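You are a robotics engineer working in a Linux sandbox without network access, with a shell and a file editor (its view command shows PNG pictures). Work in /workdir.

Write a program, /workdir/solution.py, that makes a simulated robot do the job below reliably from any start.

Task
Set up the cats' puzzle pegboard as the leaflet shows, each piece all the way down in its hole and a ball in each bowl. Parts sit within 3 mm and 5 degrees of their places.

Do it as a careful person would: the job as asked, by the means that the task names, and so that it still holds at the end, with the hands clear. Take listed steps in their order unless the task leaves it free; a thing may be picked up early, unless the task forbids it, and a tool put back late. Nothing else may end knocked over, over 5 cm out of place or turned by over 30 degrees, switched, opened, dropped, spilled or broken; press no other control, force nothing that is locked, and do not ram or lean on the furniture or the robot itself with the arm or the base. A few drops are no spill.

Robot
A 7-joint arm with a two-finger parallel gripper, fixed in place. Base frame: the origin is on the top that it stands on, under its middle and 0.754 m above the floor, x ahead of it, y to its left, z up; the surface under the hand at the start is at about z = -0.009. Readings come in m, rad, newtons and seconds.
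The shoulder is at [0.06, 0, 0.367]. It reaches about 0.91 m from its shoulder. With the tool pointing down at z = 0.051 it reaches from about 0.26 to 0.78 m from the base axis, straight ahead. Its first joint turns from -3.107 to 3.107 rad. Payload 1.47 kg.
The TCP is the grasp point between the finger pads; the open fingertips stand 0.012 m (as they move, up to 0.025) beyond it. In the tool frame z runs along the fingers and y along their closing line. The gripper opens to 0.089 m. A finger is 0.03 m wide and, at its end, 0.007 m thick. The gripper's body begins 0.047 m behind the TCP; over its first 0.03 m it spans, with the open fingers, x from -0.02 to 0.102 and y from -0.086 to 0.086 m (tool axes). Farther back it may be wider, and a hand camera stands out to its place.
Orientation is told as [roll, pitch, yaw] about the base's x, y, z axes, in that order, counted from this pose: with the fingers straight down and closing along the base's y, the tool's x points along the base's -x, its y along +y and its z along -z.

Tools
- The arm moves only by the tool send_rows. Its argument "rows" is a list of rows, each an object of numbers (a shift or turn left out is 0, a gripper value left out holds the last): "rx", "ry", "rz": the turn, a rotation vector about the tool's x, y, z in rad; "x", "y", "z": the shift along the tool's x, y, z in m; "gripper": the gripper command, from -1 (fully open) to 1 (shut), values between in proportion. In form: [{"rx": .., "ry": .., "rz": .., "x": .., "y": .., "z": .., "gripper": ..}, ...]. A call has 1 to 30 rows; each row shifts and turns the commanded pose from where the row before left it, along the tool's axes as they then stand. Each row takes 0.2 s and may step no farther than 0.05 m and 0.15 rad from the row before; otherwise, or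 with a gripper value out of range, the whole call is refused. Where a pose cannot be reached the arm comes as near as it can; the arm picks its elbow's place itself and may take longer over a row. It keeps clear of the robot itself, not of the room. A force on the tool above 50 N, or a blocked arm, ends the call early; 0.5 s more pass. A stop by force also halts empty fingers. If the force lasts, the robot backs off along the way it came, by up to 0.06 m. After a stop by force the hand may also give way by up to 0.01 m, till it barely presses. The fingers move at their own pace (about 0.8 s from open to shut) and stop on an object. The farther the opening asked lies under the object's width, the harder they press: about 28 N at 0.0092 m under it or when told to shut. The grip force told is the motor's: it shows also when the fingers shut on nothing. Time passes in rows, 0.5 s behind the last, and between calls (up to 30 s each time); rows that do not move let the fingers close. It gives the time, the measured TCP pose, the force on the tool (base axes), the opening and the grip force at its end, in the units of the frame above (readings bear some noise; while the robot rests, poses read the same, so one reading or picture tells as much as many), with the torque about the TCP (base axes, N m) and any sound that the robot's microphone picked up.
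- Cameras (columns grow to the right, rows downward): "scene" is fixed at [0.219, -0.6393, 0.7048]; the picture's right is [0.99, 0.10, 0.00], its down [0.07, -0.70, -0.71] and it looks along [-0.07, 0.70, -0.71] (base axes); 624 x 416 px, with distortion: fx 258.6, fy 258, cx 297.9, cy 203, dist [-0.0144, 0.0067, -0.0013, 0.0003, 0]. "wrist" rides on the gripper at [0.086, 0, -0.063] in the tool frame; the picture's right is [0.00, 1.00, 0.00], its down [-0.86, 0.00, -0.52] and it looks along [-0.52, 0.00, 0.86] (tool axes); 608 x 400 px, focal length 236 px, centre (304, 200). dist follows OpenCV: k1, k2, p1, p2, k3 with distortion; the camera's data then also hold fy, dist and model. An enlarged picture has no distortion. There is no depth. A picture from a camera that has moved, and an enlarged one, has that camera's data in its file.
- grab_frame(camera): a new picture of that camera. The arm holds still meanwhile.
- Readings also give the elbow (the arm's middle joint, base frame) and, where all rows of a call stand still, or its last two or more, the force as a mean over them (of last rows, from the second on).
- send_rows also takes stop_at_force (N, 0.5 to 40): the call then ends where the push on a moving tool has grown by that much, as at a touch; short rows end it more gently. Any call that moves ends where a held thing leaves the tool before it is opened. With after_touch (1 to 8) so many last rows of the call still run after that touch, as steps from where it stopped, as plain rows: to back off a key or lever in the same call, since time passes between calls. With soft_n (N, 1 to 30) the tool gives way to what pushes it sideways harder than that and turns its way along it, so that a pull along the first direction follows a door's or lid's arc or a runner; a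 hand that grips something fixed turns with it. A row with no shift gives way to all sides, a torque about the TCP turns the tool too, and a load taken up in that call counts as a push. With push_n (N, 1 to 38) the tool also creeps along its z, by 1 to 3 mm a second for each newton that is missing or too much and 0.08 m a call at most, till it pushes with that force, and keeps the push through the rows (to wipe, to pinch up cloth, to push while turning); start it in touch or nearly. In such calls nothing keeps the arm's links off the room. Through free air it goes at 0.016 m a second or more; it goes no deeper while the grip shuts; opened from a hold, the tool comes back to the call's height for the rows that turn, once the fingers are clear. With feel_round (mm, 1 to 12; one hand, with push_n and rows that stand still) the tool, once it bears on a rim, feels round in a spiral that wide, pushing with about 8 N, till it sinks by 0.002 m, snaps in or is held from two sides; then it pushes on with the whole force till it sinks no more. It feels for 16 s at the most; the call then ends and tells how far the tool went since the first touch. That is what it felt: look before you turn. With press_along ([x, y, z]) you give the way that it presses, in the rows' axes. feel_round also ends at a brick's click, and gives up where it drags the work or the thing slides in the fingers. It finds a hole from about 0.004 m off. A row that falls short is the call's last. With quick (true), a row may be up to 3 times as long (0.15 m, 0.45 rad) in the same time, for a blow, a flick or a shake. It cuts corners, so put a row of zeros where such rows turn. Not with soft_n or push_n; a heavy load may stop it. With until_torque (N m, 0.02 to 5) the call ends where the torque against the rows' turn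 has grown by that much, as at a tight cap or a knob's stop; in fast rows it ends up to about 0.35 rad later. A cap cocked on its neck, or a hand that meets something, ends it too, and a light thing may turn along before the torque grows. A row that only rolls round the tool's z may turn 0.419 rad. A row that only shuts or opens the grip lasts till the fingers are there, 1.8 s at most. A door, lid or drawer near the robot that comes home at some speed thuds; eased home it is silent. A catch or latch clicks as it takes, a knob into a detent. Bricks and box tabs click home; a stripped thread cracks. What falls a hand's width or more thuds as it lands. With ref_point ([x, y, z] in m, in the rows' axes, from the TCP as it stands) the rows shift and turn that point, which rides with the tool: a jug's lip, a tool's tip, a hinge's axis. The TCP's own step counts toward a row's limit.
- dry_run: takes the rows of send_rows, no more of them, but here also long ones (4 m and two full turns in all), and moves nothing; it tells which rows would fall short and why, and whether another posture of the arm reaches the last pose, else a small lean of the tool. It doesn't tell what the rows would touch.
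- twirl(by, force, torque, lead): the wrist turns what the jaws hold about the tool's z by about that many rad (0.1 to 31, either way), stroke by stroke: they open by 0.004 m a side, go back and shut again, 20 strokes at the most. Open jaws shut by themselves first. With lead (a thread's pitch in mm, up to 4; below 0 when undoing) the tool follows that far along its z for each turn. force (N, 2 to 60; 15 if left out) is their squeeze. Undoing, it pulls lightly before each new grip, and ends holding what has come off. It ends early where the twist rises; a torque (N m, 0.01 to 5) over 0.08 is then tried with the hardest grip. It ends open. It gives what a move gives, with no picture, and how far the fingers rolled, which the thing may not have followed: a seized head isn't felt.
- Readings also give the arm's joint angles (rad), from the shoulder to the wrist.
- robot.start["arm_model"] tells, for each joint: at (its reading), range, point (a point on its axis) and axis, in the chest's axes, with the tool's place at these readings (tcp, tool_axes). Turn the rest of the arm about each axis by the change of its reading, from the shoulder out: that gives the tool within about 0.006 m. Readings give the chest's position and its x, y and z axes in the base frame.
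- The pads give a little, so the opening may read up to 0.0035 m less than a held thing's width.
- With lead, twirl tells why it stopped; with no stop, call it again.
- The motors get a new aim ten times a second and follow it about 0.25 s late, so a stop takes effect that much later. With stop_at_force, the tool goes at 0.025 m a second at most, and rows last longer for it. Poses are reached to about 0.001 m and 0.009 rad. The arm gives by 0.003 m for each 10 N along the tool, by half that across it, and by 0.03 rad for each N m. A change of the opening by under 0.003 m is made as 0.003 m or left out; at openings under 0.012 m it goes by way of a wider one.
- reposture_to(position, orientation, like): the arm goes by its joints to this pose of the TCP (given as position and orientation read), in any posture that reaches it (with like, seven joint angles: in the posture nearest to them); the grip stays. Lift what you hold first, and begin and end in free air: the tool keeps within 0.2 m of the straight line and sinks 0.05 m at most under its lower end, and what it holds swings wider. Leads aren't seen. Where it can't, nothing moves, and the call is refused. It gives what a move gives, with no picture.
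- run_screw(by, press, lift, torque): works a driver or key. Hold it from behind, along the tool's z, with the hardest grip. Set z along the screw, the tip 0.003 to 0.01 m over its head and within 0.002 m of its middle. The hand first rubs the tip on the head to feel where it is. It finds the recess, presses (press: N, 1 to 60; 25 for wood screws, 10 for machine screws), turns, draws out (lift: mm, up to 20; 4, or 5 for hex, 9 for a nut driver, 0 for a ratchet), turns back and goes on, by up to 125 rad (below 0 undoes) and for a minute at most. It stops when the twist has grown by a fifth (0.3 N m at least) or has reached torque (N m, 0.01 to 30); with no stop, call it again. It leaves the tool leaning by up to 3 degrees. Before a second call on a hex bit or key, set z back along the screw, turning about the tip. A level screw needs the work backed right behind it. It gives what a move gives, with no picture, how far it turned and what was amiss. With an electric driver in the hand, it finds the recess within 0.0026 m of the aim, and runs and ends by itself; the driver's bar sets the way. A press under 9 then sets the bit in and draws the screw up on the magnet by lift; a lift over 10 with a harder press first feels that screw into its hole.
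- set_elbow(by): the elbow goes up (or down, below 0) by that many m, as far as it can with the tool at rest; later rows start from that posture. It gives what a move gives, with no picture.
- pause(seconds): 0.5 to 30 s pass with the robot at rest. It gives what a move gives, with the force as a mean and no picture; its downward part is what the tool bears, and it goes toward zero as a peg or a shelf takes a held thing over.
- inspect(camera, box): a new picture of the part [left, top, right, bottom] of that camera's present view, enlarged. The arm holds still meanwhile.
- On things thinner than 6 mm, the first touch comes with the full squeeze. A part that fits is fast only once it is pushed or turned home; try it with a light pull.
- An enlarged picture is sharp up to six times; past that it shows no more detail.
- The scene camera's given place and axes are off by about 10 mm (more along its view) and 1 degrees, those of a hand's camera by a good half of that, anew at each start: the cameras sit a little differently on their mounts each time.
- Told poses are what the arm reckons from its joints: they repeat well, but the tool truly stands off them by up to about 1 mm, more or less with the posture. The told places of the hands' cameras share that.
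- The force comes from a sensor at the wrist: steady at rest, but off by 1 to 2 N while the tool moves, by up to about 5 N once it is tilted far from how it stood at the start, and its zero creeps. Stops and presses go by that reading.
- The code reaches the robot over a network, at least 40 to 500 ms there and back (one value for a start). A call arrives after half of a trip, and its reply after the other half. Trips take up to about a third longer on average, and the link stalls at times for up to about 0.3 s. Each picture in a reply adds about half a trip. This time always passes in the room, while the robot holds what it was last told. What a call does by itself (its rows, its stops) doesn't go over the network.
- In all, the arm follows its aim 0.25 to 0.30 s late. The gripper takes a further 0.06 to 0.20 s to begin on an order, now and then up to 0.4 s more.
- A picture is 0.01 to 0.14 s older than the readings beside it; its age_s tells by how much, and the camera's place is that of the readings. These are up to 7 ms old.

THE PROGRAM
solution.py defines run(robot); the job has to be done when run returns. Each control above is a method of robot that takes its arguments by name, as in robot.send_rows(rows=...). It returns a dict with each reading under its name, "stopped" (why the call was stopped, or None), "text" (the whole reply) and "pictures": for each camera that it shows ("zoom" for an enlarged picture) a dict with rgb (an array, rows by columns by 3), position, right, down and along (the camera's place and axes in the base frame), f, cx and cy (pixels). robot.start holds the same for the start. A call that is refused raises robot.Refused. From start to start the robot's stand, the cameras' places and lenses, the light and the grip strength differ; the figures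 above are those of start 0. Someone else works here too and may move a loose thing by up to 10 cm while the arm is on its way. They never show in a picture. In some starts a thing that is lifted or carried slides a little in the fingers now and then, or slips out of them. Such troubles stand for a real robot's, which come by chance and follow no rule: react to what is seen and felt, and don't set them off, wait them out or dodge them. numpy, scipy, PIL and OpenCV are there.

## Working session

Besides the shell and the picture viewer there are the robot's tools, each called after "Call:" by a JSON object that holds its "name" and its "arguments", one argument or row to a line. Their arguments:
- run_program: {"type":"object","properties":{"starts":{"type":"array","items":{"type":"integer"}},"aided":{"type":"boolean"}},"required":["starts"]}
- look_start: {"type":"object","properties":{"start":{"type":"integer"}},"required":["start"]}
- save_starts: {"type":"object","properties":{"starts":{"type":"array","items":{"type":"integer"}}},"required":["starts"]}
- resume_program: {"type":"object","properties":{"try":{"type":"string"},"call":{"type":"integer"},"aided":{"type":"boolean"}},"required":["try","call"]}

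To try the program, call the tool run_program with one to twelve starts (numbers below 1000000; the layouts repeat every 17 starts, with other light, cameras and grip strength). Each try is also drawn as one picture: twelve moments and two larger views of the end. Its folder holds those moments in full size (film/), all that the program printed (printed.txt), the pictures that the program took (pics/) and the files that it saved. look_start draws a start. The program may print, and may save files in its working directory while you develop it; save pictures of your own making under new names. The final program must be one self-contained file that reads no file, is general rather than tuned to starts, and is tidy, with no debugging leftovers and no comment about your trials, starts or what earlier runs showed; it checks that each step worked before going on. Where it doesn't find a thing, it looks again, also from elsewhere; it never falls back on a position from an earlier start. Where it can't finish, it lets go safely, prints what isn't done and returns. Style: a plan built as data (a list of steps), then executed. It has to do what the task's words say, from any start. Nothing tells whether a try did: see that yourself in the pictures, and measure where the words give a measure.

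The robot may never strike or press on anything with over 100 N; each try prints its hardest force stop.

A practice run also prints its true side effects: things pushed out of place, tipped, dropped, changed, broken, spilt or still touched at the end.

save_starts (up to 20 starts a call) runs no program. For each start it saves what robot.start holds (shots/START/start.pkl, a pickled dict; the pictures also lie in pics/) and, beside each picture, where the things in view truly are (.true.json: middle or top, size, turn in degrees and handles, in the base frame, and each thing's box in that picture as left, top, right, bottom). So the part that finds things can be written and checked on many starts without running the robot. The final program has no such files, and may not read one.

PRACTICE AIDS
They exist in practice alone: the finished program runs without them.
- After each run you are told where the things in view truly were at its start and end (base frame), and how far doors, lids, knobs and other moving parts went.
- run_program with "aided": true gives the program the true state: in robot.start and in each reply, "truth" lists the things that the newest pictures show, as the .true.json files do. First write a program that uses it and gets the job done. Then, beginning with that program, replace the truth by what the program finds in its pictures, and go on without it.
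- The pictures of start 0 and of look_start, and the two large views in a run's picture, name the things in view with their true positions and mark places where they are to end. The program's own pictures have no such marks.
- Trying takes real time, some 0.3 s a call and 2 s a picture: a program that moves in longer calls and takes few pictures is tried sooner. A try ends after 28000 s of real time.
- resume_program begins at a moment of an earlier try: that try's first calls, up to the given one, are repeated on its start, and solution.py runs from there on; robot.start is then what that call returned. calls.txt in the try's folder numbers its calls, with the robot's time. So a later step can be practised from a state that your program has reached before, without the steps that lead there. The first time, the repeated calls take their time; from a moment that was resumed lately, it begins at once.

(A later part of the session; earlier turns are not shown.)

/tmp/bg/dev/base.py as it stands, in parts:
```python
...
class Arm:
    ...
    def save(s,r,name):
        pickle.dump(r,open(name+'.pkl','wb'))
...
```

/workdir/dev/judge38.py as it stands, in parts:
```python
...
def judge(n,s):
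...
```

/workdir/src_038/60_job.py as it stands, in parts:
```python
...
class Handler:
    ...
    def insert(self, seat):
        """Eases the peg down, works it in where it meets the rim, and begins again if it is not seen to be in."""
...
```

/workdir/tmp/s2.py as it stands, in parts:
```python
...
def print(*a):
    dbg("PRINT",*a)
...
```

View /workdir/runs/038_start60012/film.png

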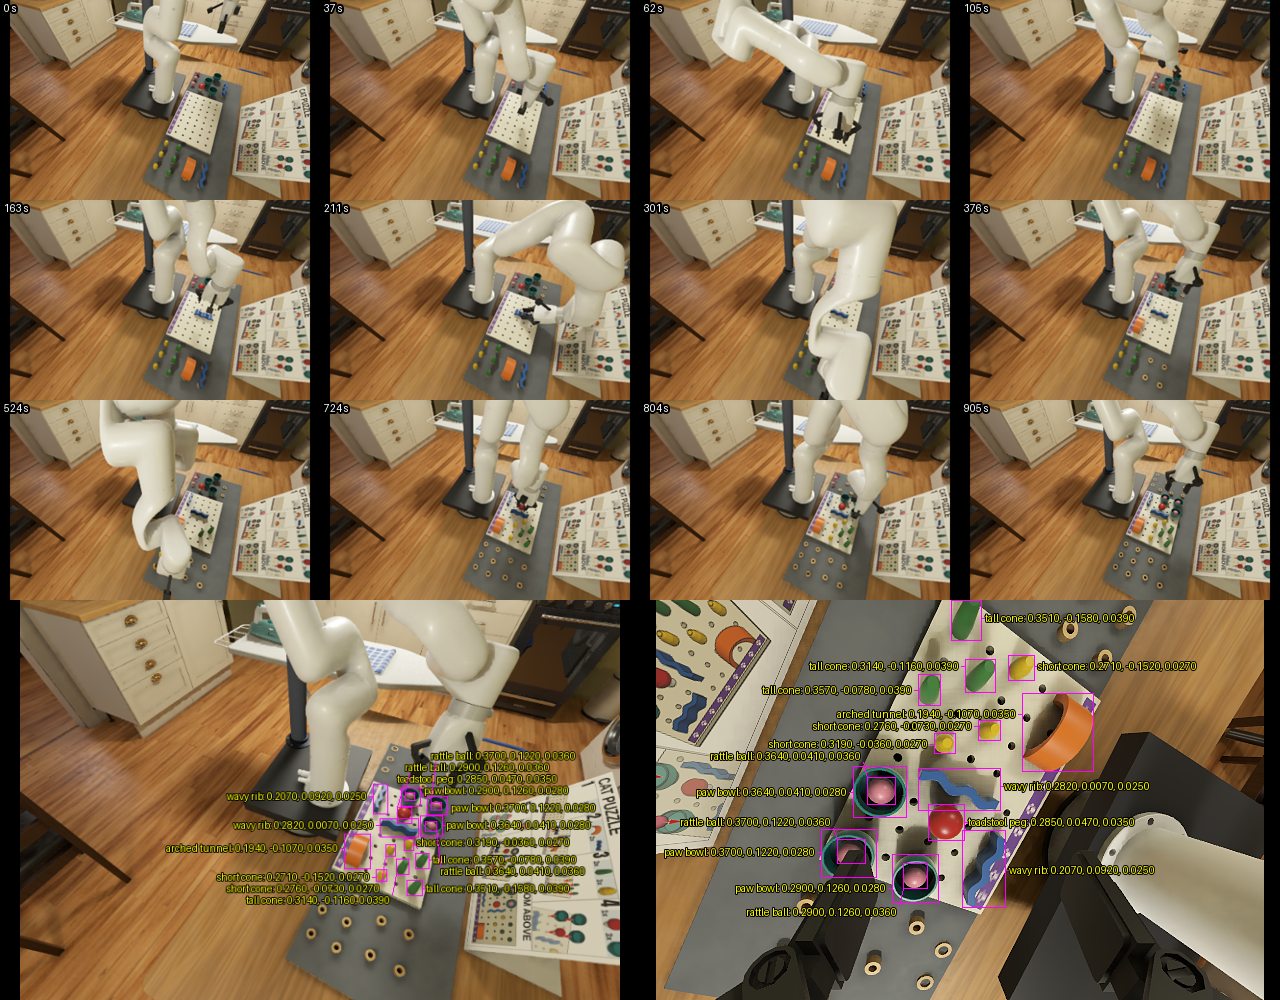

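Call:
{"name": "run_program", "arguments": {
  "starts": [60022,60023,60024,60025,60026,731402,88231,245117,519340,902776,413058,157893]
}}

```text
start 60022: the program ran to its end; ended at 690 s after 411 calls; force stops 0; side effects: none; picture: runs/039_start60022/film.png
truly, at the start (base frame, m): wavy rib middle [0.42, 0.352, 0.02], turned -97.0 degrees; wavy rib middle [0.352, -0.204, 0.02], turned -97.0 degrees; short cone middle [0.161, -0.12, 0.022], turned -97.0 degrees; short cone middle [0.154, -0.18, 0.022], turned -97.0 degrees; short cone middle [0.147, -0.239, 0.022], turned -97.0 degrees; paw bowl middle [0.344, 0.309, 0.023], turned -97.0 degrees; paw bowl middle [0.308, 0.39, 0.023], turned -97.0 degrees; paw bowl middle [0.362, 0.46, 0.023], turned -97.0 degrees; arched tunnel middle [0.288, -0.196, 0.03], turned -97.0 degrees; tall cone middle [0.224, -0.128, 0.034], turned -97.0 degrees; tall cone middle [0.216, -0.187, 0.034], turned -97.0 degrees; tall cone middle [0.209, -0.247, 0.034], turned -97.0 degrees; toadstool peg middle [0.269, 0.315, 0.03], turned -97.0 degrees; rattle ball middle [0.213, 0.352, 0.016], turned -97.0 degrees; rattle ball middle [0.221, 0.414, 0.016], turned -97.0 degrees; rattle ball middle [0.228, 0.475, 0.016], turned -97.0 degrees
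truly, at the end (base frame, m): wavy rib middle [0.26, 0.192, 0.024], turned -99.0 degrees; wavy rib middle [0.326, 0.101, 0.024], turned -9.0 degrees; short cone middle [0.302, -0.058, 0.026], turned -91.0 degrees; short cone middle [0.314, 0.022, 0.026], turned -60.0 degrees; short cone middle [0.36, 0.055, 0.026], turned 28.0 degrees; paw bowl middle [0.345, 0.219, 0.027], turned -107.0 degrees; paw bowl middle [0.412, 0.127, 0.027], turned -134.0 degrees; paw bowl middle [0.424, 0.207, 0.027], turned -124.0 degrees; arched tunnel middle [0.229, -0.006, 0.034], turned -99.0 degrees; tall cone middle [0.382, -0.07, 0.038], turned -87.0 degrees; tall cone middle [0.348, -0.024, 0.038], turned -22.0 degrees; tall cone middle [0.394, 0.009, 0.038], turned -51.0 degrees; toadstool peg middle [0.333, 0.14, 0.034], turned -66.0 degrees; rattle ball middle [0.345, 0.219, 0.035], turned -137.0 degrees; rattle ball middle [0.424, 0.207, 0.035], turned -31.0 degrees; rattle ball middle [0.412, 0.127, 0.035], turned -145.0 degrees
All 16 pieces sit where the leaflet shows them.

start 60023: the program ran to its end; ended at 694 s after 467 calls; force stops 0; side effects: none; picture: runs/039_start60023/film.png
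truly, at the start (base frame, m): wavy rib middle [0.467, 0.069, 0.023], turned -120.0 degrees; wavy rib middle [0.185, -0.415, 0.023], turned -120.0 degrees; short cone middle [0.042, -0.262, 0.025], turned -120.0 degrees; short cone middle [0.012, -0.314, 0.025], turned -120.0 degrees; short cone middle [-0.018, -0.366, 0.025], turned -120.0 degrees; paw bowl middle [0.38, 0.059, 0.026], turned -120.0 degrees; paw bowl middle [0.38, 0.148, 0.026], turned -120.0 degrees; paw bowl middle [0.457, 0.191, 0.026], turned -120.0 degrees; arched tunnel middle [0.129, -0.382, 0.033], turned -120.0 degrees; tall cone middle [0.097, -0.294, 0.037], turned -120.0 degrees; tall cone middle [0.067, -0.346, 0.037], turned -120.0 degrees; tall cone middle [0.036, -0.397, 0.037], turned -120.0 degrees; toadstool peg middle [0.314, 0.095, 0.033], turned -120.0 degrees; rattle ball middle [0.277, 0.151, 0.019], turned -120.0 degrees; rattle ball middle [0.309, 0.204, 0.019], turned -120.0 degrees; rattle ball middle [0.34, 0.258, 0.019], turned -120.0 degrees
truly, at the end (base frame, m): wavy rib middle [0.285, -0.125, 0.028], turned 149.0 degrees; wavy rib middle [0.256, -0.015, 0.028], turned 60.0 degrees; short cone middle [0.299, -0.179, 0.03], turned -123.0 degrees; short cone middle [0.204, -0.263, 0.03], turned -39.0 degrees; short cone middle [0.244, -0.194, 0.03], turned -65.0 degrees; paw bowl middle [0.415, -0.062, 0.031], turned -141.0 degrees; paw bowl middle [0.346, -0.021, 0.031], turned -150.0 degrees; paw bowl middle [0.374, -0.131, 0.031], turned -154.0 degrees; arched tunnel middle [0.155, -0.187, 0.038], turned -121.0 degrees; tall cone middle [0.313, -0.234, 0.042], turned -96.0 degrees; tall cone middle [0.273, -0.304, 0.042], turned -87.0 degrees; tall cone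 middle [0.258, -0.248, 0.042], turned -78.0 degrees; toadstool peg middle [0.305, -0.09, 0.038], turned -87.0 degrees; rattle ball middle [0.415, -0.062, 0.038], turned -165.0 degrees; rattle ball middle [0.374, -0.131, 0.038], turned -46.0 degrees; rattle ball middle [0.346, -0.021, 0.038], turned -177.0 degrees
All 16 pieces sit where the leaflet shows them.

start 60024: the program ran to its end; ended at 564 s after 398 calls; force stops 0; side effects: none; picture: runs/039_start60024/film.png
truly, at the start (base frame, m): wavy rib middle [0.599, -0.512, 0.026], turned 168.0 degrees; wavy rib middle [0.052, -0.395, 0.026], turned 168.0 degrees; short cone middle [0.152, -0.212, 0.028], turned 168.0 degrees; short cone middle [0.094, -0.199, 0.028], turned 168.0 degrees; short cone middle [0.035, -0.187, 0.028], turned 168.0 degrees; paw bowl middle [0.563, -0.433, 0.029], turned 168.0 degrees; paw bowl middle [0.647, -0.405, 0.029], turned 168.0 degrees; paw bowl middle [0.712, -0.465, 0.029], turned 168.0 degrees; arched tunnel middle [0.065, -0.331, 0.036], turned 168.0 degrees; tall cone middle [0.139, -0.274, 0.04], turned 168.0 degrees; tall cone middle [0.081, -0.261, 0.04], turned 168.0 degrees; tall cone middle [0.022, -0.248, 0.04], turned 168.0 degrees; toadstool peg middle [0.576, -0.359, 0.036], turned 168.0 degrees; rattle ball middle [0.618, -0.306, 0.022], turned 168.0 degrees; rattle ball middle [0.679, -0.319, 0.022], turned 168.0 degrees; rattle ball middle [0.739, -0.332, 0.022], turned 168.0 degrees
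truly, at the end (base frame, m): wavy rib middle [0.367, -0.36, 0.03], turned 78.0 degrees; wavy rib middle [0.462, -0.299, 0.03], turned 168.0 degrees; short cone middle [0.319, -0.391, 0.032], turned -136.0 degrees; short cone middle [0.21, -0.327, 0.032], turned -162.0 degrees; short cone middle [0.288, -0.343, 0.032], turned -106.0 degrees; paw bowl middle [0.485, -0.385, 0.033], turned 167.0 degrees; paw bowl middle [0.467, -0.463, 0.033], turned 154.0 degrees; paw bowl middle [0.389, -0.447, 0.033], turned 150.0 degrees; arched tunnel middle [0.267, -0.257, 0.04], turned 168.0 degrees; tall cone middle [0.241, -0.374, 0.044], turned -168.0 degrees; tall cone middle [0.272, -0.422, 0.044], turned 160.0 degrees; tall cone middle [0.193, -0.405, 0.044], turned 179.0 degrees; toadstool peg middle [0.406, -0.369, 0.04], turned -159.0 degrees; rattle ball middle [0.485, -0.385, 0.041], turned 141.0 degrees; rattle ball middle [0.467, -0.463, 0.041], turned 146.0 degrees; rattle ball middle [0.389, -0.447, 0.041], turned 149.0 degrees
All 16 pieces sit where the leaflet shows them.

start 60025: the program ran to its end; ended at 870 s after 482 calls; force stops 0; side effects: none; picture: runs/039_start60025/film.png
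truly, at the start (base frame, m): wavy rib middle [0.563, -0.029, 0.023], turned -140.0 degrees; wavy rib middle [0.132, -0.386, 0.023], turned -140.0 degrees; short cone middle [0.05, -0.194, 0.025], turned -140.0 degrees; short cone middle [0.004, -0.232, 0.025], turned -140.0 degrees; short cone middle [-0.042, -0.27, 0.025], turned -140.0 degrees; paw bowl middle [0.478, -0.008, 0.026], turned -140.0 degrees; paw bowl middle [0.508, 0.075, 0.026], turned -140.0 degrees; paw bowl middle [0.595, 0.089, 0.026], turned -140.0 degrees; arched tunnel middle [0.09, -0.336, 0.033], turned -140.0 degrees; tall cone middle [0.09, -0.242, 0.037], turned -140.0 degrees; tall cone middle [0.044, -0.281, 0.037], turned -140.0 degrees; tall cone middle [-0.002, -0.319, 0.037], turned -140.0 degrees; toadstool peg middle [0.428, 0.047, 0.033], turned -140.0 degrees; rattle ball middle [0.413, 0.113, 0.019], turned -140.0 degrees; rattle ball middle [0.461, 0.152, 0.019], turned -140.0 degrees; rattle ball middle [0.508, 0.192, 0.019], turned -140.0 degrees
truly, at the end (base frame, m): wavy rib middle [0.337, -0.034, 0.027], turned -142.0 degrees; wavy rib middle [0.323, -0.146, 0.027], turned -52.0 degrees; short cone middle [0.196, -0.244, 0.029], turned -93.0 degrees; short cone middle [0.26, -0.196, 0.029], turned -79.0 degrees; short cone middle [0.316, -0.203, 0.029], turned 130.0 degrees; paw bowl middle [0.418, -0.074, 0.03], turned -151.0 degrees; paw bowl middle [0.466, -0.137, 0.03], turned -168.0 degrees; paw bowl middle [0.403, -0.186, 0.03], turned -178.0 degrees; arched tunnel middle [0.179, -0.157, 0.037], turned 38.0 degrees; tall cone middle [0.244, -0.307, 0.041], turned -132.0 degrees; tall cone middle [0.252, -0.252, 0.041], turned -70.0 degrees; tall cone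 middle [0.308, -0.259, 0.041], turned -84.0 degrees; toadstool peg middle [0.354, -0.122, 0.037], turned -125.0 degrees; rattle ball middle [0.418, -0.074, 0.038], turned -178.0 degrees; rattle ball middle [0.466, -0.137, 0.038], turned -179.0 degrees; rattle ball middle [0.403, -0.186, 0.038], turned 155.0 degrees
The short cone: it could not be put in.
All 16 pieces sit where the leaflet shows them.

start 60026: the program ran to its end; ended at 704 s after 440 calls; force stops 0; side effects: none; picture: runs/039_start60026/film.png
truly, at the start (base frame, m): wavy rib middle [0.482, 0.083, 0.028], turned -121.0 degrees; wavy rib middle [0.195, -0.398, 0.028], turned -121.0 degrees; short cone middle [0.054, -0.244, 0.03], turned -121.0 degrees; short cone middle [0.023, -0.296, 0.03], turned -121.0 degrees; short cone middle [-0.007, -0.347, 0.03], turned -121.0 degrees; paw bowl middle [0.395, 0.074, 0.031], turned -121.0 degrees; paw bowl middle [0.395, 0.163, 0.031], turned -121.0 degrees; paw bowl middle [0.473, 0.205, 0.031], turned -121.0 degrees; arched tunnel middle [0.139, -0.365, 0.038], turned -121.0 degrees; tall cone middle [0.108, -0.276, 0.042], turned -121.0 degrees; tall cone middle [0.078, -0.328, 0.042], turned -121.0 degrees; tall cone middle [0.047, -0.379, 0.042], turned -121.0 degrees; toadstool peg middle [0.329, 0.11, 0.038], turned -121.0 degrees; rattle ball middle [0.293, 0.167, 0.024], turned -121.0 degrees; rattle ball middle [0.325, 0.22, 0.024], turned -121.0 degrees; rattle ball middle [0.356, 0.273, 0.024], turned -121.0 degrees
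truly, at the end (base frame, m): wavy rib middle [0.298, -0.11, 0.032], turned 149.0 degrees; wavy rib middle [0.271, 0.0, 0.032], turned 59.0 degrees; short cone middle [0.215, -0.246, 0.034], turned -73.0 degrees; short cone middle [0.256, -0.178, 0.034], turned -53.0 degrees; short cone middle [0.311, -0.165, 0.034], turned -99.0 degrees; paw bowl middle [0.429, -0.049, 0.035], turned -140.0 degrees; paw bowl middle [0.361, -0.008, 0.035], turned -148.0 degrees; paw bowl middle [0.387, -0.118, 0.035], turned -151.0 degrees; arched tunnel middle [0.167, -0.17, 0.042], turned 59.0 degrees; tall cone middle [0.269, -0.233, 0.046], turned -73.0 degrees; tall cone middle [0.324, -0.219, 0.046], turned -58.0 degrees; tall cone middle [0.283, -0.288, 0.046], turned -96.0 degrees; toadstool peg middle [0.319, -0.076, 0.042], turned -99.0 degrees; rattle ball middle [0.361, -0.008, 0.043], turned -153.0 degrees; rattle ball middle [0.429, -0.049, 0.043], turned -165.0 degrees; rattle ball middle [0.387, -0.118, 0.043], turned -174.0 degrees
All 16 pieces sit where the leaflet shows them.

start 731402: the program ran to its end; ended at 680 s after 456 calls; force stops 0; side effects: none; picture: runs/039_start731402/film.png
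truly, at the start (base frame, m): wavy rib middle [0.406, 0.139, 0.019], turned -101.0 degrees; wavy rib middle [0.302, -0.411, 0.019], turned -101.0 degrees; short cone middle [0.117, -0.315, 0.021], turned -101.0 degrees; short cone middle [0.106, -0.374, 0.021], turned -101.0 degrees; short cone middle [0.095, -0.433, 0.021], turned -101.0 degrees; paw bowl middle [0.328, 0.101, 0.022], turned -101.0 degrees; paw bowl middle [0.298, 0.184, 0.022], turned -101.0 degrees; paw bowl middle [0.356, 0.25, 0.022], turned -101.0 degrees; arched tunnel middle [0.238, -0.399, 0.029], turned -101.0 degrees; tall cone middle [0.179, -0.327, 0.033], turned -101.0 degrees; tall cone middle [0.168, -0.386, 0.033], turned -101.0 degrees; tall cone middle [0.156, -0.445, 0.033], turned -101.0 degrees; toadstool peg middle [0.254, 0.112, 0.029], turned -101.0 degrees; rattle ball middle [0.2, 0.153, 0.015], turned -101.0 degrees; rattle ball middle [0.212, 0.214, 0.015], turned -101.0 degrees; rattle ball middle [0.223, 0.275, 0.015], turned -101.0 degrees
truly, at the end (base frame, m): wavy rib middle [0.298, -0.106, 0.024], turned 170.0 degrees; wavy rib middle [0.234, -0.014, 0.024], turned 80.0 degrees; short cone middle [0.331, -0.153, 0.026], turned -80.0 degrees; short cone middle [0.284, -0.185, 0.026], turned -73.0 degrees; short cone middle [0.271, -0.263, 0.026], turned -22.0 degrees; paw bowl middle [0.399, -0.003, 0.027], turned -122.0 degrees; paw bowl middle [0.32, 0.012, 0.027], turned -136.0 degrees; paw bowl middle [0.384, -0.081, 0.027], turned -126.0 degrees; arched tunnel middle [0.198, -0.21, 0.034], turned -100.0 degrees; tall cone middle [0.317, -0.232, 0.038], turned -58.0 degrees; tall cone middle [0.349, -0.278, 0.038], turned -56.0 degrees; tall cone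 middle [0.363, -0.2, 0.038], turned -56.0 degrees; toadstool peg middle [0.306, -0.067, 0.034], turned -56.0 degrees; rattle ball middle [0.384, -0.081, 0.035], turned -168.0 degrees; rattle ball middle [0.32, 0.012, 0.035], turned -153.0 degrees; rattle ball middle [0.399, -0.003, 0.035], turned -158.0 degrees
All 16 pieces sit where the leaflet shows them.

start 88231: the program ran to its end; ended at 653 s after 421 calls; force stops 0; side effects: none; picture: runs/039_start88231/film.png
truly, at the start (base frame, m): wavy rib middle [0.318, -0.738, 0.023], turned 141.0 degrees; wavy rib middle [-0.115, -0.382, 0.023], turned 141.0 degrees; short cone middle [0.058, -0.266, 0.025], turned 141.0 degrees; short cone middle [0.012, -0.228, 0.025], turned 141.0 degrees; short cone middle [-0.034, -0.19, 0.025], turned 141.0 degrees; paw bowl middle [0.322, -0.651, 0.026], turned 141.0 degrees; paw bowl middle [0.41, -0.664, 0.026], turned 141.0 degrees; paw bowl middle [0.44, -0.747, 0.026], turned 141.0 degrees; arched tunnel middle [-0.074, -0.332, 0.033], turned 141.0 degrees; tall cone middle [0.018, -0.315, 0.037], turned 141.0 degrees; tall cone middle [-0.028, -0.277, 0.037], turned 141.0 degrees; tall cone middle [-0.074, -0.239, 0.037], turned 141.0 degrees; toadstool peg middle [0.367, -0.591, 0.033], turned 141.0 degrees; rattle ball middle [0.429, -0.563, 0.019], turned 141.0 degrees; rattle ball middle [0.477, -0.603, 0.019], turned 141.0 degrees; rattle ball middle [0.525, -0.642, 0.019], turned 141.0 degrees
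truly, at the end (base frame, m): wavy rib middle [0.181, -0.496, 0.028], turned 51.0 degrees; wavy rib middle [0.293, -0.485, 0.028], turned 141.0 degrees; short cone middle [0.119, -0.445, 0.03], turned -165.0 degrees; short cone middle [0.124, -0.501, 0.03], turned -156.0 degrees; short cone middle [0.057, -0.394, 0.03], turned 166.0 degrees; paw bowl middle [0.273, -0.572, 0.031], turned 139.0 degrees; paw bowl middle [0.223, -0.634, 0.031], turned 127.0 degrees; paw bowl middle [0.161, -0.583, 0.031], turned 109.0 degrees; arched tunnel middle [0.138, -0.358, 0.038], turned 140.0 degrees; tall cone middle [0.062, -0.451, 0.042], turned 164.0 degrees; tall cone middle [0.068, -0.507, 0.042], turned 130.0 degrees; tall cone middle [0.006, -0.457, 0.042], turned 105.0 degrees; toadstool peg middle [0.212, -0.521, 0.038], turned 174.0 degrees; rattle ball middle [0.273, -0.572, 0.038], turned 121.0 degrees; rattle ball middle [0.223, -0.634, 0.038], turned -140.0 degrees; rattle ball middle [0.161, -0.583, 0.038], turned 120.0 degrees
All 16 pieces sit where the leaflet shows them.

start 245117: the program ran to its end; ended at 577 s after 425 calls; force stops 0; side effects: none; picture: runs/039_start245117/film.png
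truly, at the start (base frame, m): wavy rib middle [0.689, -0.46, 0.025], turned 169.0 degrees; wavy rib middle [0.139, -0.356, 0.025], turned 169.0 degrees; short cone middle [0.235, -0.17, 0.027], turned 169.0 degrees; short cone middle [0.176, -0.159, 0.027], turned 169.0 degrees; short cone middle [0.117, -0.148, 0.027], turned 169.0 degrees; paw bowl middle [0.651, -0.381, 0.028], turned 169.0 degrees; paw bowl middle [0.734, -0.351, 0.028], turned 169.0 degrees; paw bowl middle [0.8, -0.41, 0.028], turned 169.0 degrees; arched tunnel middle [0.151, -0.292, 0.035], turned 169.0 degrees; tall cone middle [0.223, -0.232, 0.039], turned 169.0 degrees; tall cone middle [0.164, -0.221, 0.039], turned 169.0 degrees; tall cone middle [0.105, -0.21, 0.039], turned 169.0 degrees; toadstool peg middle [0.662, -0.307, 0.035], turned 169.0 degrees; rattle ball middle [0.702, -0.254, 0.021], turned 169.0 degrees; rattle ball middle [0.763, -0.265, 0.021], turned 169.0 degrees; rattle ball middle [0.824, -0.277, 0.021], turned 169.0 degrees
truly, at the end (base frame, m): wavy rib middle [0.453, -0.314, 0.029], turned 79.0 degrees; wavy rib middle [0.546, -0.25, 0.029], turned 169.0 degrees; short cone middle [0.406, -0.345, 0.031], turned -161.0 degrees; short cone middle [0.374, -0.299, 0.031], turned -151.0 degrees; short cone middle [0.296, -0.283, 0.031], turned -142.0 degrees; paw bowl middle [0.57, -0.336, 0.032], turned 169.0 degrees; paw bowl middle [0.556, -0.414, 0.032], turned 157.0 degrees; paw bowl middle [0.477, -0.4, 0.032], turned 169.0 degrees; arched tunnel middle [0.35, -0.212, 0.039], turned 169.0 degrees; tall cone middle [0.328, -0.33, 0.043], turned 173.0 degrees; tall cone middle [0.359, -0.377, 0.043], turned 153.0 degrees; tall cone middle [0.28, -0.362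, 0.043], turned 173.0 degrees; toadstool peg middle [0.492, -0.321, 0.039], turned -170.0 degrees; rattle ball middle [0.57, -0.336, 0.04], turned 153.0 degrees; rattle ball middle [0.556, -0.414, 0.04], turned -173.0 degrees; rattle ball middle [0.477, -0.4, 0.04], turned 157.0 degrees
All 16 pieces sit where the leaflet shows them.

start 519340: the program ran to its end; ended at 712 s after 455 calls; force stops 0; side effects: none; picture: runs/039_start519340/film.png
truly, at the start (base frame, m): wavy rib middle [0.435, 0.193, 0.027], turned -104.0 degrees; wavy rib middle [0.296, -0.349, 0.027], turned -104.0 degrees; short cone middle [0.117, -0.242, 0.029], turned -104.0 degrees; short cone middle [0.103, -0.3, 0.029], turned -104.0 degrees; short cone middle [0.088, -0.358, 0.029], turned -104.0 degrees; paw bowl middle [0.354, 0.16, 0.03], turned -104.0 degrees; paw bowl middle [0.329, 0.245, 0.03], turned -104.0 degrees; paw bowl middle [0.391, 0.308, 0.03], turned -104.0 degrees; arched tunnel middle [0.233, -0.333, 0.037], turned -104.0 degrees; tall cone middle [0.178, -0.257, 0.041], turned -104.0 degrees; tall cone middle [0.164, -0.315, 0.041], turned -104.0 degrees; tall cone middle [0.149, -0.374, 0.041], turned -104.0 degrees; toadstool peg middle [0.28, 0.176, 0.037], turned -104.0 degrees; rattle ball middle [0.23, 0.22, 0.023], turned -104.0 degrees; rattle ball middle [0.245, 0.28, 0.023], turned -104.0 degrees; rattle ball middle [0.26, 0.34, 0.023], turned -104.0 degrees
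truly, at the end (base frame, m): wavy rib middle [0.276, -0.035, 0.032], turned 165.0 degrees; wavy rib middle [0.219, 0.063, 0.032], turned 75.0 degrees; short cone middle [0.234, -0.189, 0.034], turned -46.0 degrees; short cone middle [0.255, -0.112, 0.034], turned -79.0 degrees; short cone middle [0.304, -0.083, 0.034], turned -67.0 degrees; paw bowl middle [0.363, -0.017, 0.035], turned -121.0 degrees; paw bowl middle [0.306, 0.081, 0.035], turned -128.0 degrees; paw bowl middle [0.384, 0.06, 0.035], turned -136.0 degrees; arched tunnel middle [0.167, -0.13, 0.042], turned -105.0 degrees; tall cone middle [0.283, -0.161, 0.046], turned -45.0 degrees; tall cone middle [0.332, -0.132, 0.046], turned -74.0 degrees; tall cone middle [0.311, -0.21, 0.046], turned -68.0 degrees; toadstool peg middle [0.286, 0.004, 0.042], turned -82.0 degrees; rattle ball middle [0.306, 0.081, 0.042], turned -137.0 degrees; rattle ball middle [0.384, 0.06, 0.042], turned -149.0 degrees; rattle ball middle [0.363, -0.017, 0.042], turned -167.0 degrees
All 16 pieces sit where the leaflet shows them.

start 902776: the program ran to its end; ended at 926 s after 584 calls; force stops 0; side effects: none; picture: runs/039_start902776/film.png
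truly, at the start (base frame, m): wavy rib middle [0.687, -0.458, 0.027], turned 172.0 degrees; wavy rib middle [0.133, -0.377, 0.027], turned 172.0 degrees; short cone middle [0.221, -0.188, 0.029], turned 172.0 degrees; short cone middle [0.162, -0.179, 0.029], turned 172.0 degrees; short cone middle [0.103, -0.17, 0.029], turned 172.0 degrees; paw bowl middle [0.646, -0.381, 0.03], turned 172.0 degrees; paw bowl middle [0.727, -0.348, 0.03], turned 172.0 degrees; paw bowl middle [0.796, -0.403, 0.03], turned 172.0 degrees; arched tunnel middle [0.142, -0.313, 0.037], turned 172.0 degrees; tall cone middle [0.212, -0.25, 0.041], turned 172.0 degrees; tall cone middle [0.153, -0.241, 0.041], turned 172.0 degrees; tall cone middle [0.093, -0.233, 0.041], turned 172.0 degrees; toadstool peg middle [0.654, -0.307, 0.037], turned 172.0 degrees; rattle ball middle [0.692, -0.252, 0.024], turned 172.0 degrees; rattle ball middle [0.753, -0.261, 0.024], turned 172.0 degrees; rattle ball middle [0.815, -0.27, 0.024], turned 172.0 degrees
truly, at the end (base frame, m): wavy rib middle [0.445, -0.322, 0.032], turned 81.0 degrees; wavy rib middle [0.535, -0.254, 0.032], turned 172.0 degrees; short cone middle [0.399, -0.356, 0.034], turned -106.0 degrees; short cone middle [0.366, -0.31, 0.034], turned -174.0 degrees; short cone middle [0.287, -0.299, 0.034], turned 179.0 degrees; paw bowl middle [0.563, -0.339, 0.035], turned 171.0 degrees; paw bowl middle [0.552, -0.418, 0.035], turned 159.0 degrees; paw bowl middle [0.473, -0.406, 0.035], turned 141.0 degrees; arched tunnel middle [0.338, -0.225, 0.042], turned 172.0 degrees; tall cone middle [0.32, -0.344, 0.046], turned 162.0 degrees; tall cone middle [0.275, -0.378, 0.046], turned -180.0 degrees; tall cone middle [0.354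, -0.389, 0.046], turned -87.0 degrees; toadstool peg middle [0.485, -0.327, 0.042], turned -169.0 degrees; rattle ball middle [0.563, -0.339, 0.043], turned 160.0 degrees; rattle ball middle [0.552, -0.418, 0.043], turned -108.0 degrees; rattle ball middle [0.473, -0.406, 0.043], turned 176.0 degrees
The tall cone: it is not in the fingers.
The short cone: it is not in the fingers.
The short cone: it is not in the fingers.
The short cone: it is not where it was seen.
The short cone: it is not where it was seen.
The short cone: it is not where it was seen.
The short cone: it is not where it was seen.
The short cone: it is not where it was seen.
The short cone: it is not where it was seen.
The short cone: it is not where it was seen.
All 16 pieces sit where the leaflet shows them.

start 413058: the program ran to its end; ended at 852 s after 430 calls; force stops 0; side effects: none; picture: runs/039_start413058/film.png
truly, at the start (base frame, m): wavy rib middle [0.476, 0.029, 0.023], turned -124.0 degrees; wavy rib middle [0.164, -0.436, 0.023], turned -124.0 degrees; short cone middle [0.031, -0.274, 0.025], turned -124.0 degrees; short cone middle [-0.002, -0.324, 0.025], turned -124.0 degrees; short cone middle [-0.035, -0.374, 0.025], turned -124.0 degrees; paw bowl middle [0.389, 0.025, 0.026], turned -124.0 degrees; paw bowl middle [0.394, 0.113, 0.026], turned -124.0 degrees; paw bowl middle [0.474, 0.151, 0.026], turned -124.0 degrees; arched tunnel middle [0.11, -0.399, 0.033], turned -124.0 degrees; tall cone middle [0.084, -0.309, 0.037], turned -124.0 degrees; tall cone middle [0.05, -0.359, 0.037], turned -124.0 degrees; tall cone middle [0.017, -0.409, 0.037], turned -124.0 degrees; toadstool peg middle [0.325, 0.065, 0.033], turned -124.0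 degrees; rattle ball middle [0.292, 0.123, 0.019], turned -124.0 degrees; rattle ball middle [0.327, 0.174, 0.019], turned -124.0 degrees; rattle ball middle [0.361, 0.226, 0.019], turned -124.0 degrees
truly, at the end (base frame, m): wavy rib middle [0.249, -0.131, 0.028], turned 146.0 degrees; wavy rib middle [0.227, -0.021, 0.028], turned 56.0 degrees; short cone middle [0.205, -0.198, 0.03], turned -98.0 degrees; short cone middle [0.26, -0.187, 0.03], turned -124.0 degrees; short cone middle [0.16, -0.264, 0.03], turned -73.0 degrees; paw bowl middle [0.382, -0.076, 0.031], turned -141.0 degrees; paw bowl middle [0.316, -0.032, 0.031], turned -150.0 degrees; paw bowl middle [0.338, -0.143, 0.031], turned -159.0 degrees; arched tunnel middle [0.116, -0.186, 0.038], turned -124.0 degrees; tall cone middle [0.271, -0.242, 0.042], turned -73.0 degrees; tall cone middle [0.215, -0.253, 0.042], turned -76.0 degrees; tall cone middle [0.226, -0.309, 0.042], turned -105.0 degrees; toadstool peg middle [0.271, -0.098, 0.038], turned -87.0 degrees; rattle ball middle [0.316, -0.032, 0.039], turned -158.0 degrees; rattle ball middle [0.382, -0.076, 0.039], turned 88.0 degrees; rattle ball middle [0.338, -0.143, 0.039], turned 166.0 degrees
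The paw bowl: it is not in the fingers.
All 16 pieces sit where the leaflet shows them.

start 157893: the program ran to its end; ended at 680 s after 406 calls; force stops 0; side effects: none; picture: runs/039_start157893/film.png
truly, at the start (base frame, m): wavy rib middle [0.6, -0.512, 0.023], turned 168.0 degrees; wavy rib middle [0.052, -0.395, 0.023], turned 168.0 degrees; short cone middle [0.152, -0.212, 0.025], turned 168.0 degrees; short cone middle [0.094, -0.199, 0.025], turned 168.0 degrees; short cone middle [0.035, -0.187, 0.025], turned 168.0 degrees; paw bowl middle [0.563, -0.433, 0.026], turned 168.0 degrees; paw bowl middle [0.647, -0.404, 0.026], turned 168.0 degrees; paw bowl middle [0.712, -0.464, 0.026], turned 168.0 degrees; arched tunnel middle [0.066, -0.331, 0.033], turned 168.0 degrees; tall cone middle [0.139, -0.274, 0.037], turned 168.0 degrees; tall cone middle [0.081, -0.261, 0.037], turned 168.0 degrees; tall cone middle [0.022, -0.248, 0.037], turned 168.0 degrees; toadstool peg middle [0.576, -0.359, 0.033], turned 168.0 degrees; rattle ball middle [0.618, -0.306, 0.019], turned 168.0 degrees; rattle ball middle [0.679, -0.319, 0.019], turned 168.0 degrees; rattle ball middle [0.739, -0.332, 0.019], turned 168.0 degrees
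truly, at the end (base frame, m): wavy rib middle [0.366, -0.36, 0.027], turned 78.0 degrees; wavy rib middle [0.462, -0.298, 0.027], turned 168.0 degrees; short cone middle [0.319, -0.391, 0.029], turned -137.0 degrees; short cone middle [0.21, -0.326, 0.029], turned 153.0 degrees; short cone middle [0.289, -0.343, 0.029], turned -106.0 degrees; paw bowl middle [0.484, -0.385, 0.03], turned 167.0 degrees; paw bowl middle [0.467, -0.463, 0.03], turned 154.0 degrees; paw bowl middle [0.389, -0.446, 0.03], turned 150.0 degrees; arched tunnel middle [0.266, -0.256, 0.037], turned 168.0 degrees; tall cone middle [0.241, -0.374, 0.041], turned -166.0 degrees; tall cone middle [0.271, -0.421, 0.041], turned 160.0 degrees; tall cone middle [0.194, -0.405, 0.041], turned 180.0 degrees; toadstool peg middle [0.405, -0.368, 0.037], turned -159.0 degrees; rattle ball middle [0.484, -0.385, 0.038], turned 69.0 degrees; rattle ball middle [0.467, -0.463, 0.038], turned 162.0 degrees; rattle ball middle [0.389, -0.446, 0.038], turned 137.0 degrees
All 16 pieces sit where the leaflet shows them.
```

```bash
cd /workdir && export OMP_NUM_THREADS=1 OPENBLAS_NUM_THREADS=1 && cat > dev/judge39.py <<'EOF'
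import sys; sys.path.insert(0,'dev')
from judge38 import judge
D={
60022:"420 352 352 -204 20|260 192 24 -99;326 101 24 -9;302 -58 26;314 22 26;360 55 26;345 219 27;412 127 27;424 207 27;229 -6 34 -99;382 -70 38;348 -24 38;394 9 38;333 140 34;345 219 35;424 207 35;412 127 35",
60023:"467 69 185 -415 23|285 -125 28 149;256 -15 28 60;299 -179 30;204 -263 30;244 -194 30;415 -62 31;346 -21 31;374 -131 31;155 -187 38 -121;313 -234 42;273 -304 42;258 -248 42;305 -90 38;415 -62 38;374 -131 38;346 -21 38",
60024:"599 -512 52 -395 26|367 -360 30 78;462 -299 30 168;319 -391 32;210 -327 32;288 -343 32;485 -385 33;467 -463 33;389 -447 33;267 -257 40 168;241 -374 44;272 -422 44;193 -405 44;406 -369 40;485 -385 41;467 -463 41;389 -447 41",
60025:"563 -29 132 -386 23|337 -34 27 -142;323 -146 27 -52;196 -244 29;260 -196 29;316 -203 29;418 -74 30;466 -137 30;403 -186 30;179 -157 37 38;244 -307 41;252 -252 41;308 -259 41;354 -122 37;418 -74 38;466 -137 38;403 -186 38",
60026:"482 83 195 -398 28|298 -110 32 149;271 0 32 59;215 -246 34;256 -178 34;311 -165 34;429 -49 35;361 -8 35;387 -118 35;167 -170 42 59;269 -233 46;324 -219 46;283 -288 46;319 -76 42;361 -8 43;429 -49 43;387 -118 43",
731402:"406 139 302 -411 19|298 -106 24 170;234 -14 24 80;331 -153 26;284 -185 26;271 -263 26;399 -3 27;320 12 27;384 -81 27;198 -210 34 -100;317 -232 38;349 -278 38;363 -200 38;306 -67 34;384 -81 35;320 12 35;399 -3 35",
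88231:"318 -738 -115 -382 23|181 -496 28 51;293 -485 28 141;119 -445 30;124 -501 30;57 -394 30;273 -572 31;223 -634 31;161 -583 31;138 -358 38 140;62 -451 42;68 -507 42;6 -457 42;212 -521 38;273 -572 38;223 -634 38;161 -583 38",
245117:"689 -460 139 -356 25|453 -314 29 79;546 -250 29 169;406 -345 31;374 -299 31;296 -283 31;570 -336 32;556 -414 32;477 -400 32;350 -212 39 169;328 -330 43;359 -377 43;280 -362 43;492 -321 39;570 -336 40;556 -414 40;477 -400 40",
519340:"435 193 296 -349 27|276 -35 32 165;219 63 32 75;234 -189 34;255 -112 34;304 -83 34;363 -17 35;306 81 35;384 60 35;167 -130 42 -105;283 -161 46;332 -132 46;311 -210 46;286 4 42;306 81 42;384 60 42;363 -17 42",
902776:"687 -458 133 -377 27|445 -322 32 81;535 -254 32 172;399 -356 34;366 -310 34;287 -299 34;563 -339 35;552 -418 35;473 -406 35;338 -225 42 172;320 -344 46;275 -378 46;354 -389 46;485 -327 42;563 -339 43;552 -418 43;473 -406 43",
413058:"476 29 164 -436 23|249 -131 28 146;227 -21 28 56;205 -198 30;260 -187 30;160 -264 30;382 -76 31;316 -32 31;338 -143 31;116 -186 38 -124;271 -242 42;215 -253 42;226 -309 42;271 -98 38;316 -32 39;382 -76 39;338 -143 39",
157893:"600 -512 52 -395 23|366 -360 27 78;462 -298 27 168;319 -391 29;210 -326 29;289 -343 29;484 -385 30;467 -463 30;389 -446 30;266 -256 37 168;241 -374 41;271 -421 41;194 -405 41;405 -368 37;484 -385 38;467 -463 38;389 -446 38",
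}
for n,s in D.items(): print(judge(n,s))
EOF
python dev/judge39.py; python - <<'EOF'
import glob
from PIL import Image, ImageDraw
fs=sorted(glob.glob('runs/039_*/film.png'))
m=Image.new('RGB',(4*480,3*300))
for i,f in enumerate(fs):
    im=Image.open(f).crop((640,600,1280,1000)).resize((480,300)); ImageDraw.Draw(im).text((16,2),f.split('/')[1],fill='white'); m.paste(im,(i%4*480,i//4*300))
m.save('tmp/ends.png')
EOF
ls runs/039_start902776/pics | wc -l; head -c 600 runs/039_start902776/calls.txt
```

```text
60022 worst xy 0.9 mm, angle 0.2, height over start 4..4 (seated 4..5); board moved 37.3 mm -1.8 deg
60023 worst xy 1.1 mm, angle 0.5, height over start 4..5 (seated 4..5); board moved 40.0 mm -0.3 deg
60024 worst xy 0.9 mm, angle 0.1, height over start 4..4 (seated 4..5); board moved 1.0 mm -0.0 deg
60025 worst xy 1.1 mm, angle 0.4, height over start 4..4 (seated 4..5); board moved 36.6 mm -2.0 deg
60026 worst xy 0.9 mm, angle 0.6, height over start 4..4 (seated 4..5); board moved 40.5 mm -0.8 deg
731402 worst xy 1.3 mm, angle 0.3, height over start 5..5 (seated 4..5); board moved 40.2 mm 0.4 deg
88231 worst xy 0.7 mm, angle 0.7, height over start 4..5 (seated 4..5); board moved 0.5 mm 0.2 deg
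245117 worst xy 0.8 mm, angle 0.1, height over start 4..4 (seated 4..5); board moved 0.5 mm -0.2 deg
519340 worst xy 0.8 mm, angle 0.0, height over start 4..5 (seated 4..5); board moved 1.9 mm -0.6 deg
902776 worst xy 0.8 mm, angle 0.7, height over start 5..5 (seated 4..5); board moved 0.6 mm 0.0 deg
413058 worst xy 0.8 mm, angle 0.1, height over start 5..5 (seated 4..5); board moved 0.9 mm -0.0 deg
157893 worst xy 0.9 mm, angle 0.1, height over start 4..4 (seated 4..5); board moved 0.2 mm -0.0 deg
372
1 1.1 s send_rows
2 5.0 s reposture_to
3 5.3 s dry_run
4 6.8 s send_rows
5 7.0 s grab_frame
6 7.4 s dry_run
7 10.7 s send_rows
8 10.9 s grab_frame
9 11.2 s inspect
10 11.6 s inspect
11 12.0 s dry_run
12 16.5 s send_rows
13 16.7 s grab_frame
14 17.2 s dry_run
15 20.4 s send_rows
16 20.5 s grab_frame
17 21.0 s dry_run
18 23.6 s send_rows
19 23.8 s grab_frame
20 24.4 s dry_run
21 28.5 s send_rows
22 28.7 s grab_frame
23 29.4 s dry_run
24 33.5 s send_rows
25 33.7 s grab_frame
26 34.6 s dry_run
27 37.0 s send_rows
28 37.1 s grab_frame
29 38.0 s dry_run
30 42.4 s send_rows
31 42.5 s grab_frame
32 42
```

View /workdir/tmp/ends.png

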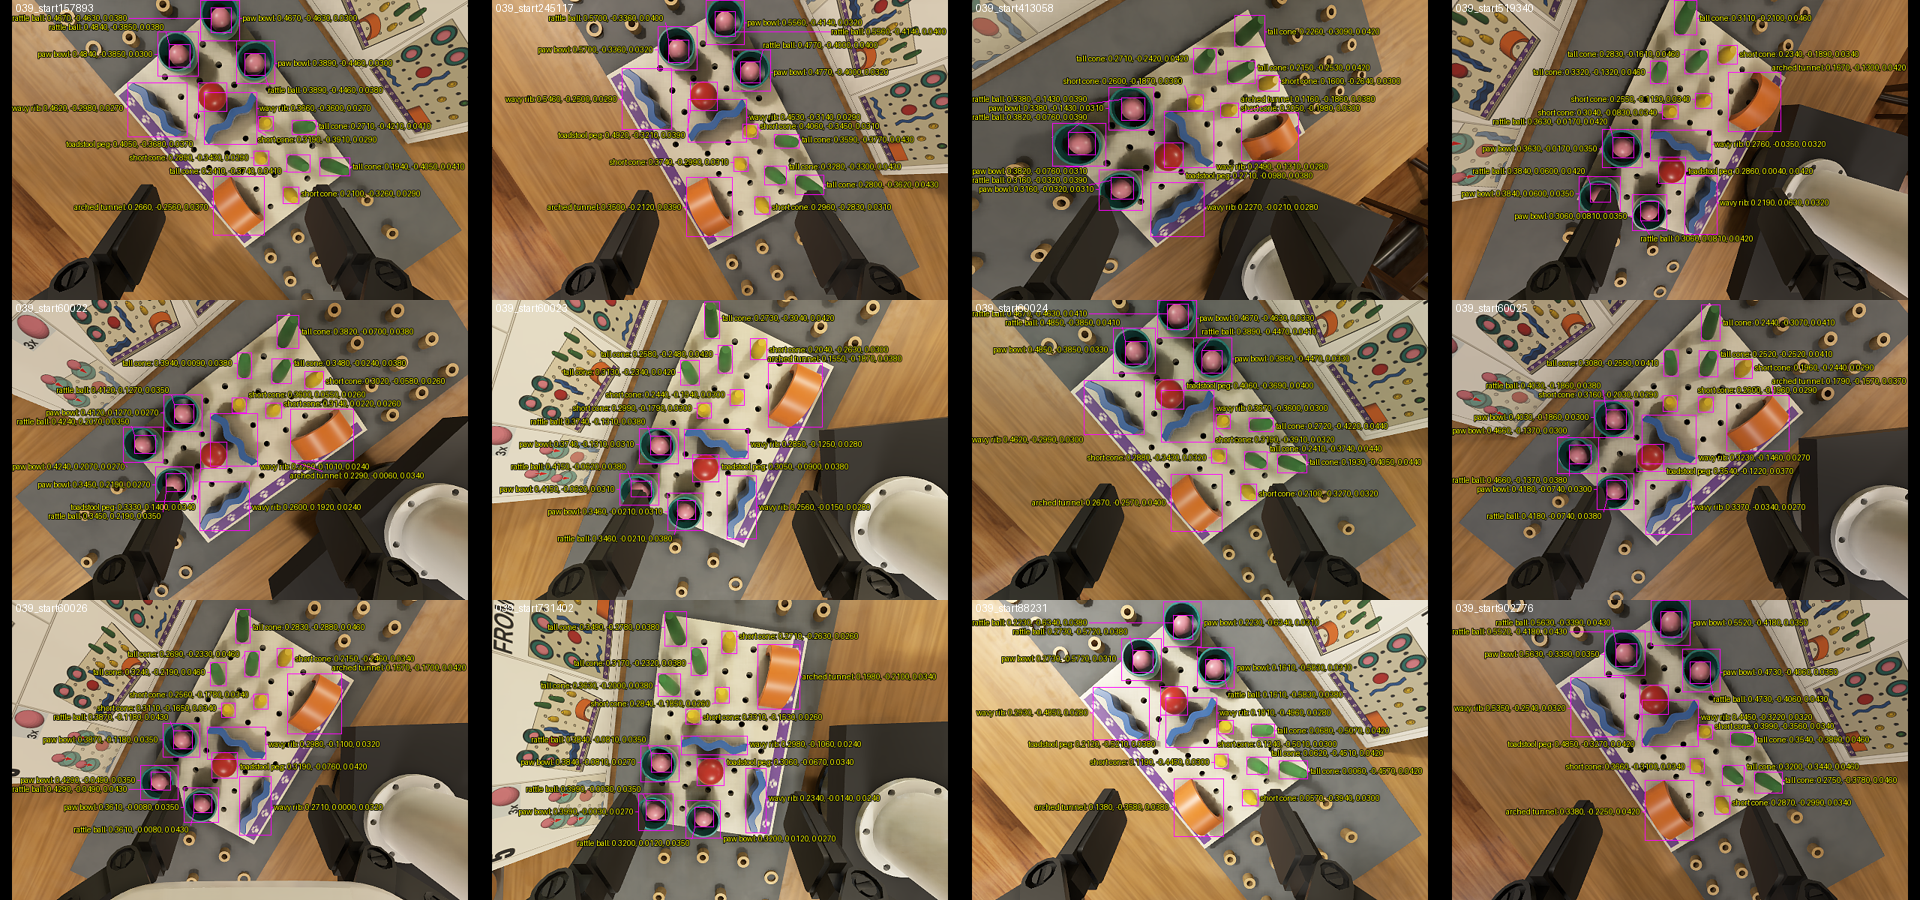

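```bash
cd /workdir && ls runs/039_start902776/pics | head -8; python - <<'EOF'
import glob,os
from PIL import Image, ImageDraw
fs=sorted(f for f in glob.glob('runs/039_start902776/pics/*') if not f.endswith('json'))
print(len(fs))
z=[f for f in fs if 'zoom' in f]
import numpy as np
def yellow(f):
    a=np.asarray(Image.open(f).convert('RGB')).astype(int); h,w=a.shape[:2]; a=a[h//4:3*h//4,w//3:2*w//3]
    return ((a[...,0]>110)&(a[...,1]>0.68*a[...,0])&(a[...,2]<0.4*a[...,1])).mean()
z=[f for f in z if yellow(f)>0.06]; print(len(z))
m=Image.new('RGB',(8*228,(len(z)+7)//8*150))
for i,f in enumerate(z):
    im=Image.open(f).convert('RGB').resize((228,150)); ImageDraw.Draw(im).text((2,2),os.path.basename(f),fill='red'); m.paste(im,(i%8*228,i//8*150))
m.save('tmp/m.png')
EOF
```

```text
000_scene.json
000_scene.png
000_wrist.json
000_wrist.png
006_wrist.json
006_wrist.png
010_wrist.json
010_wrist.png
186
24
```

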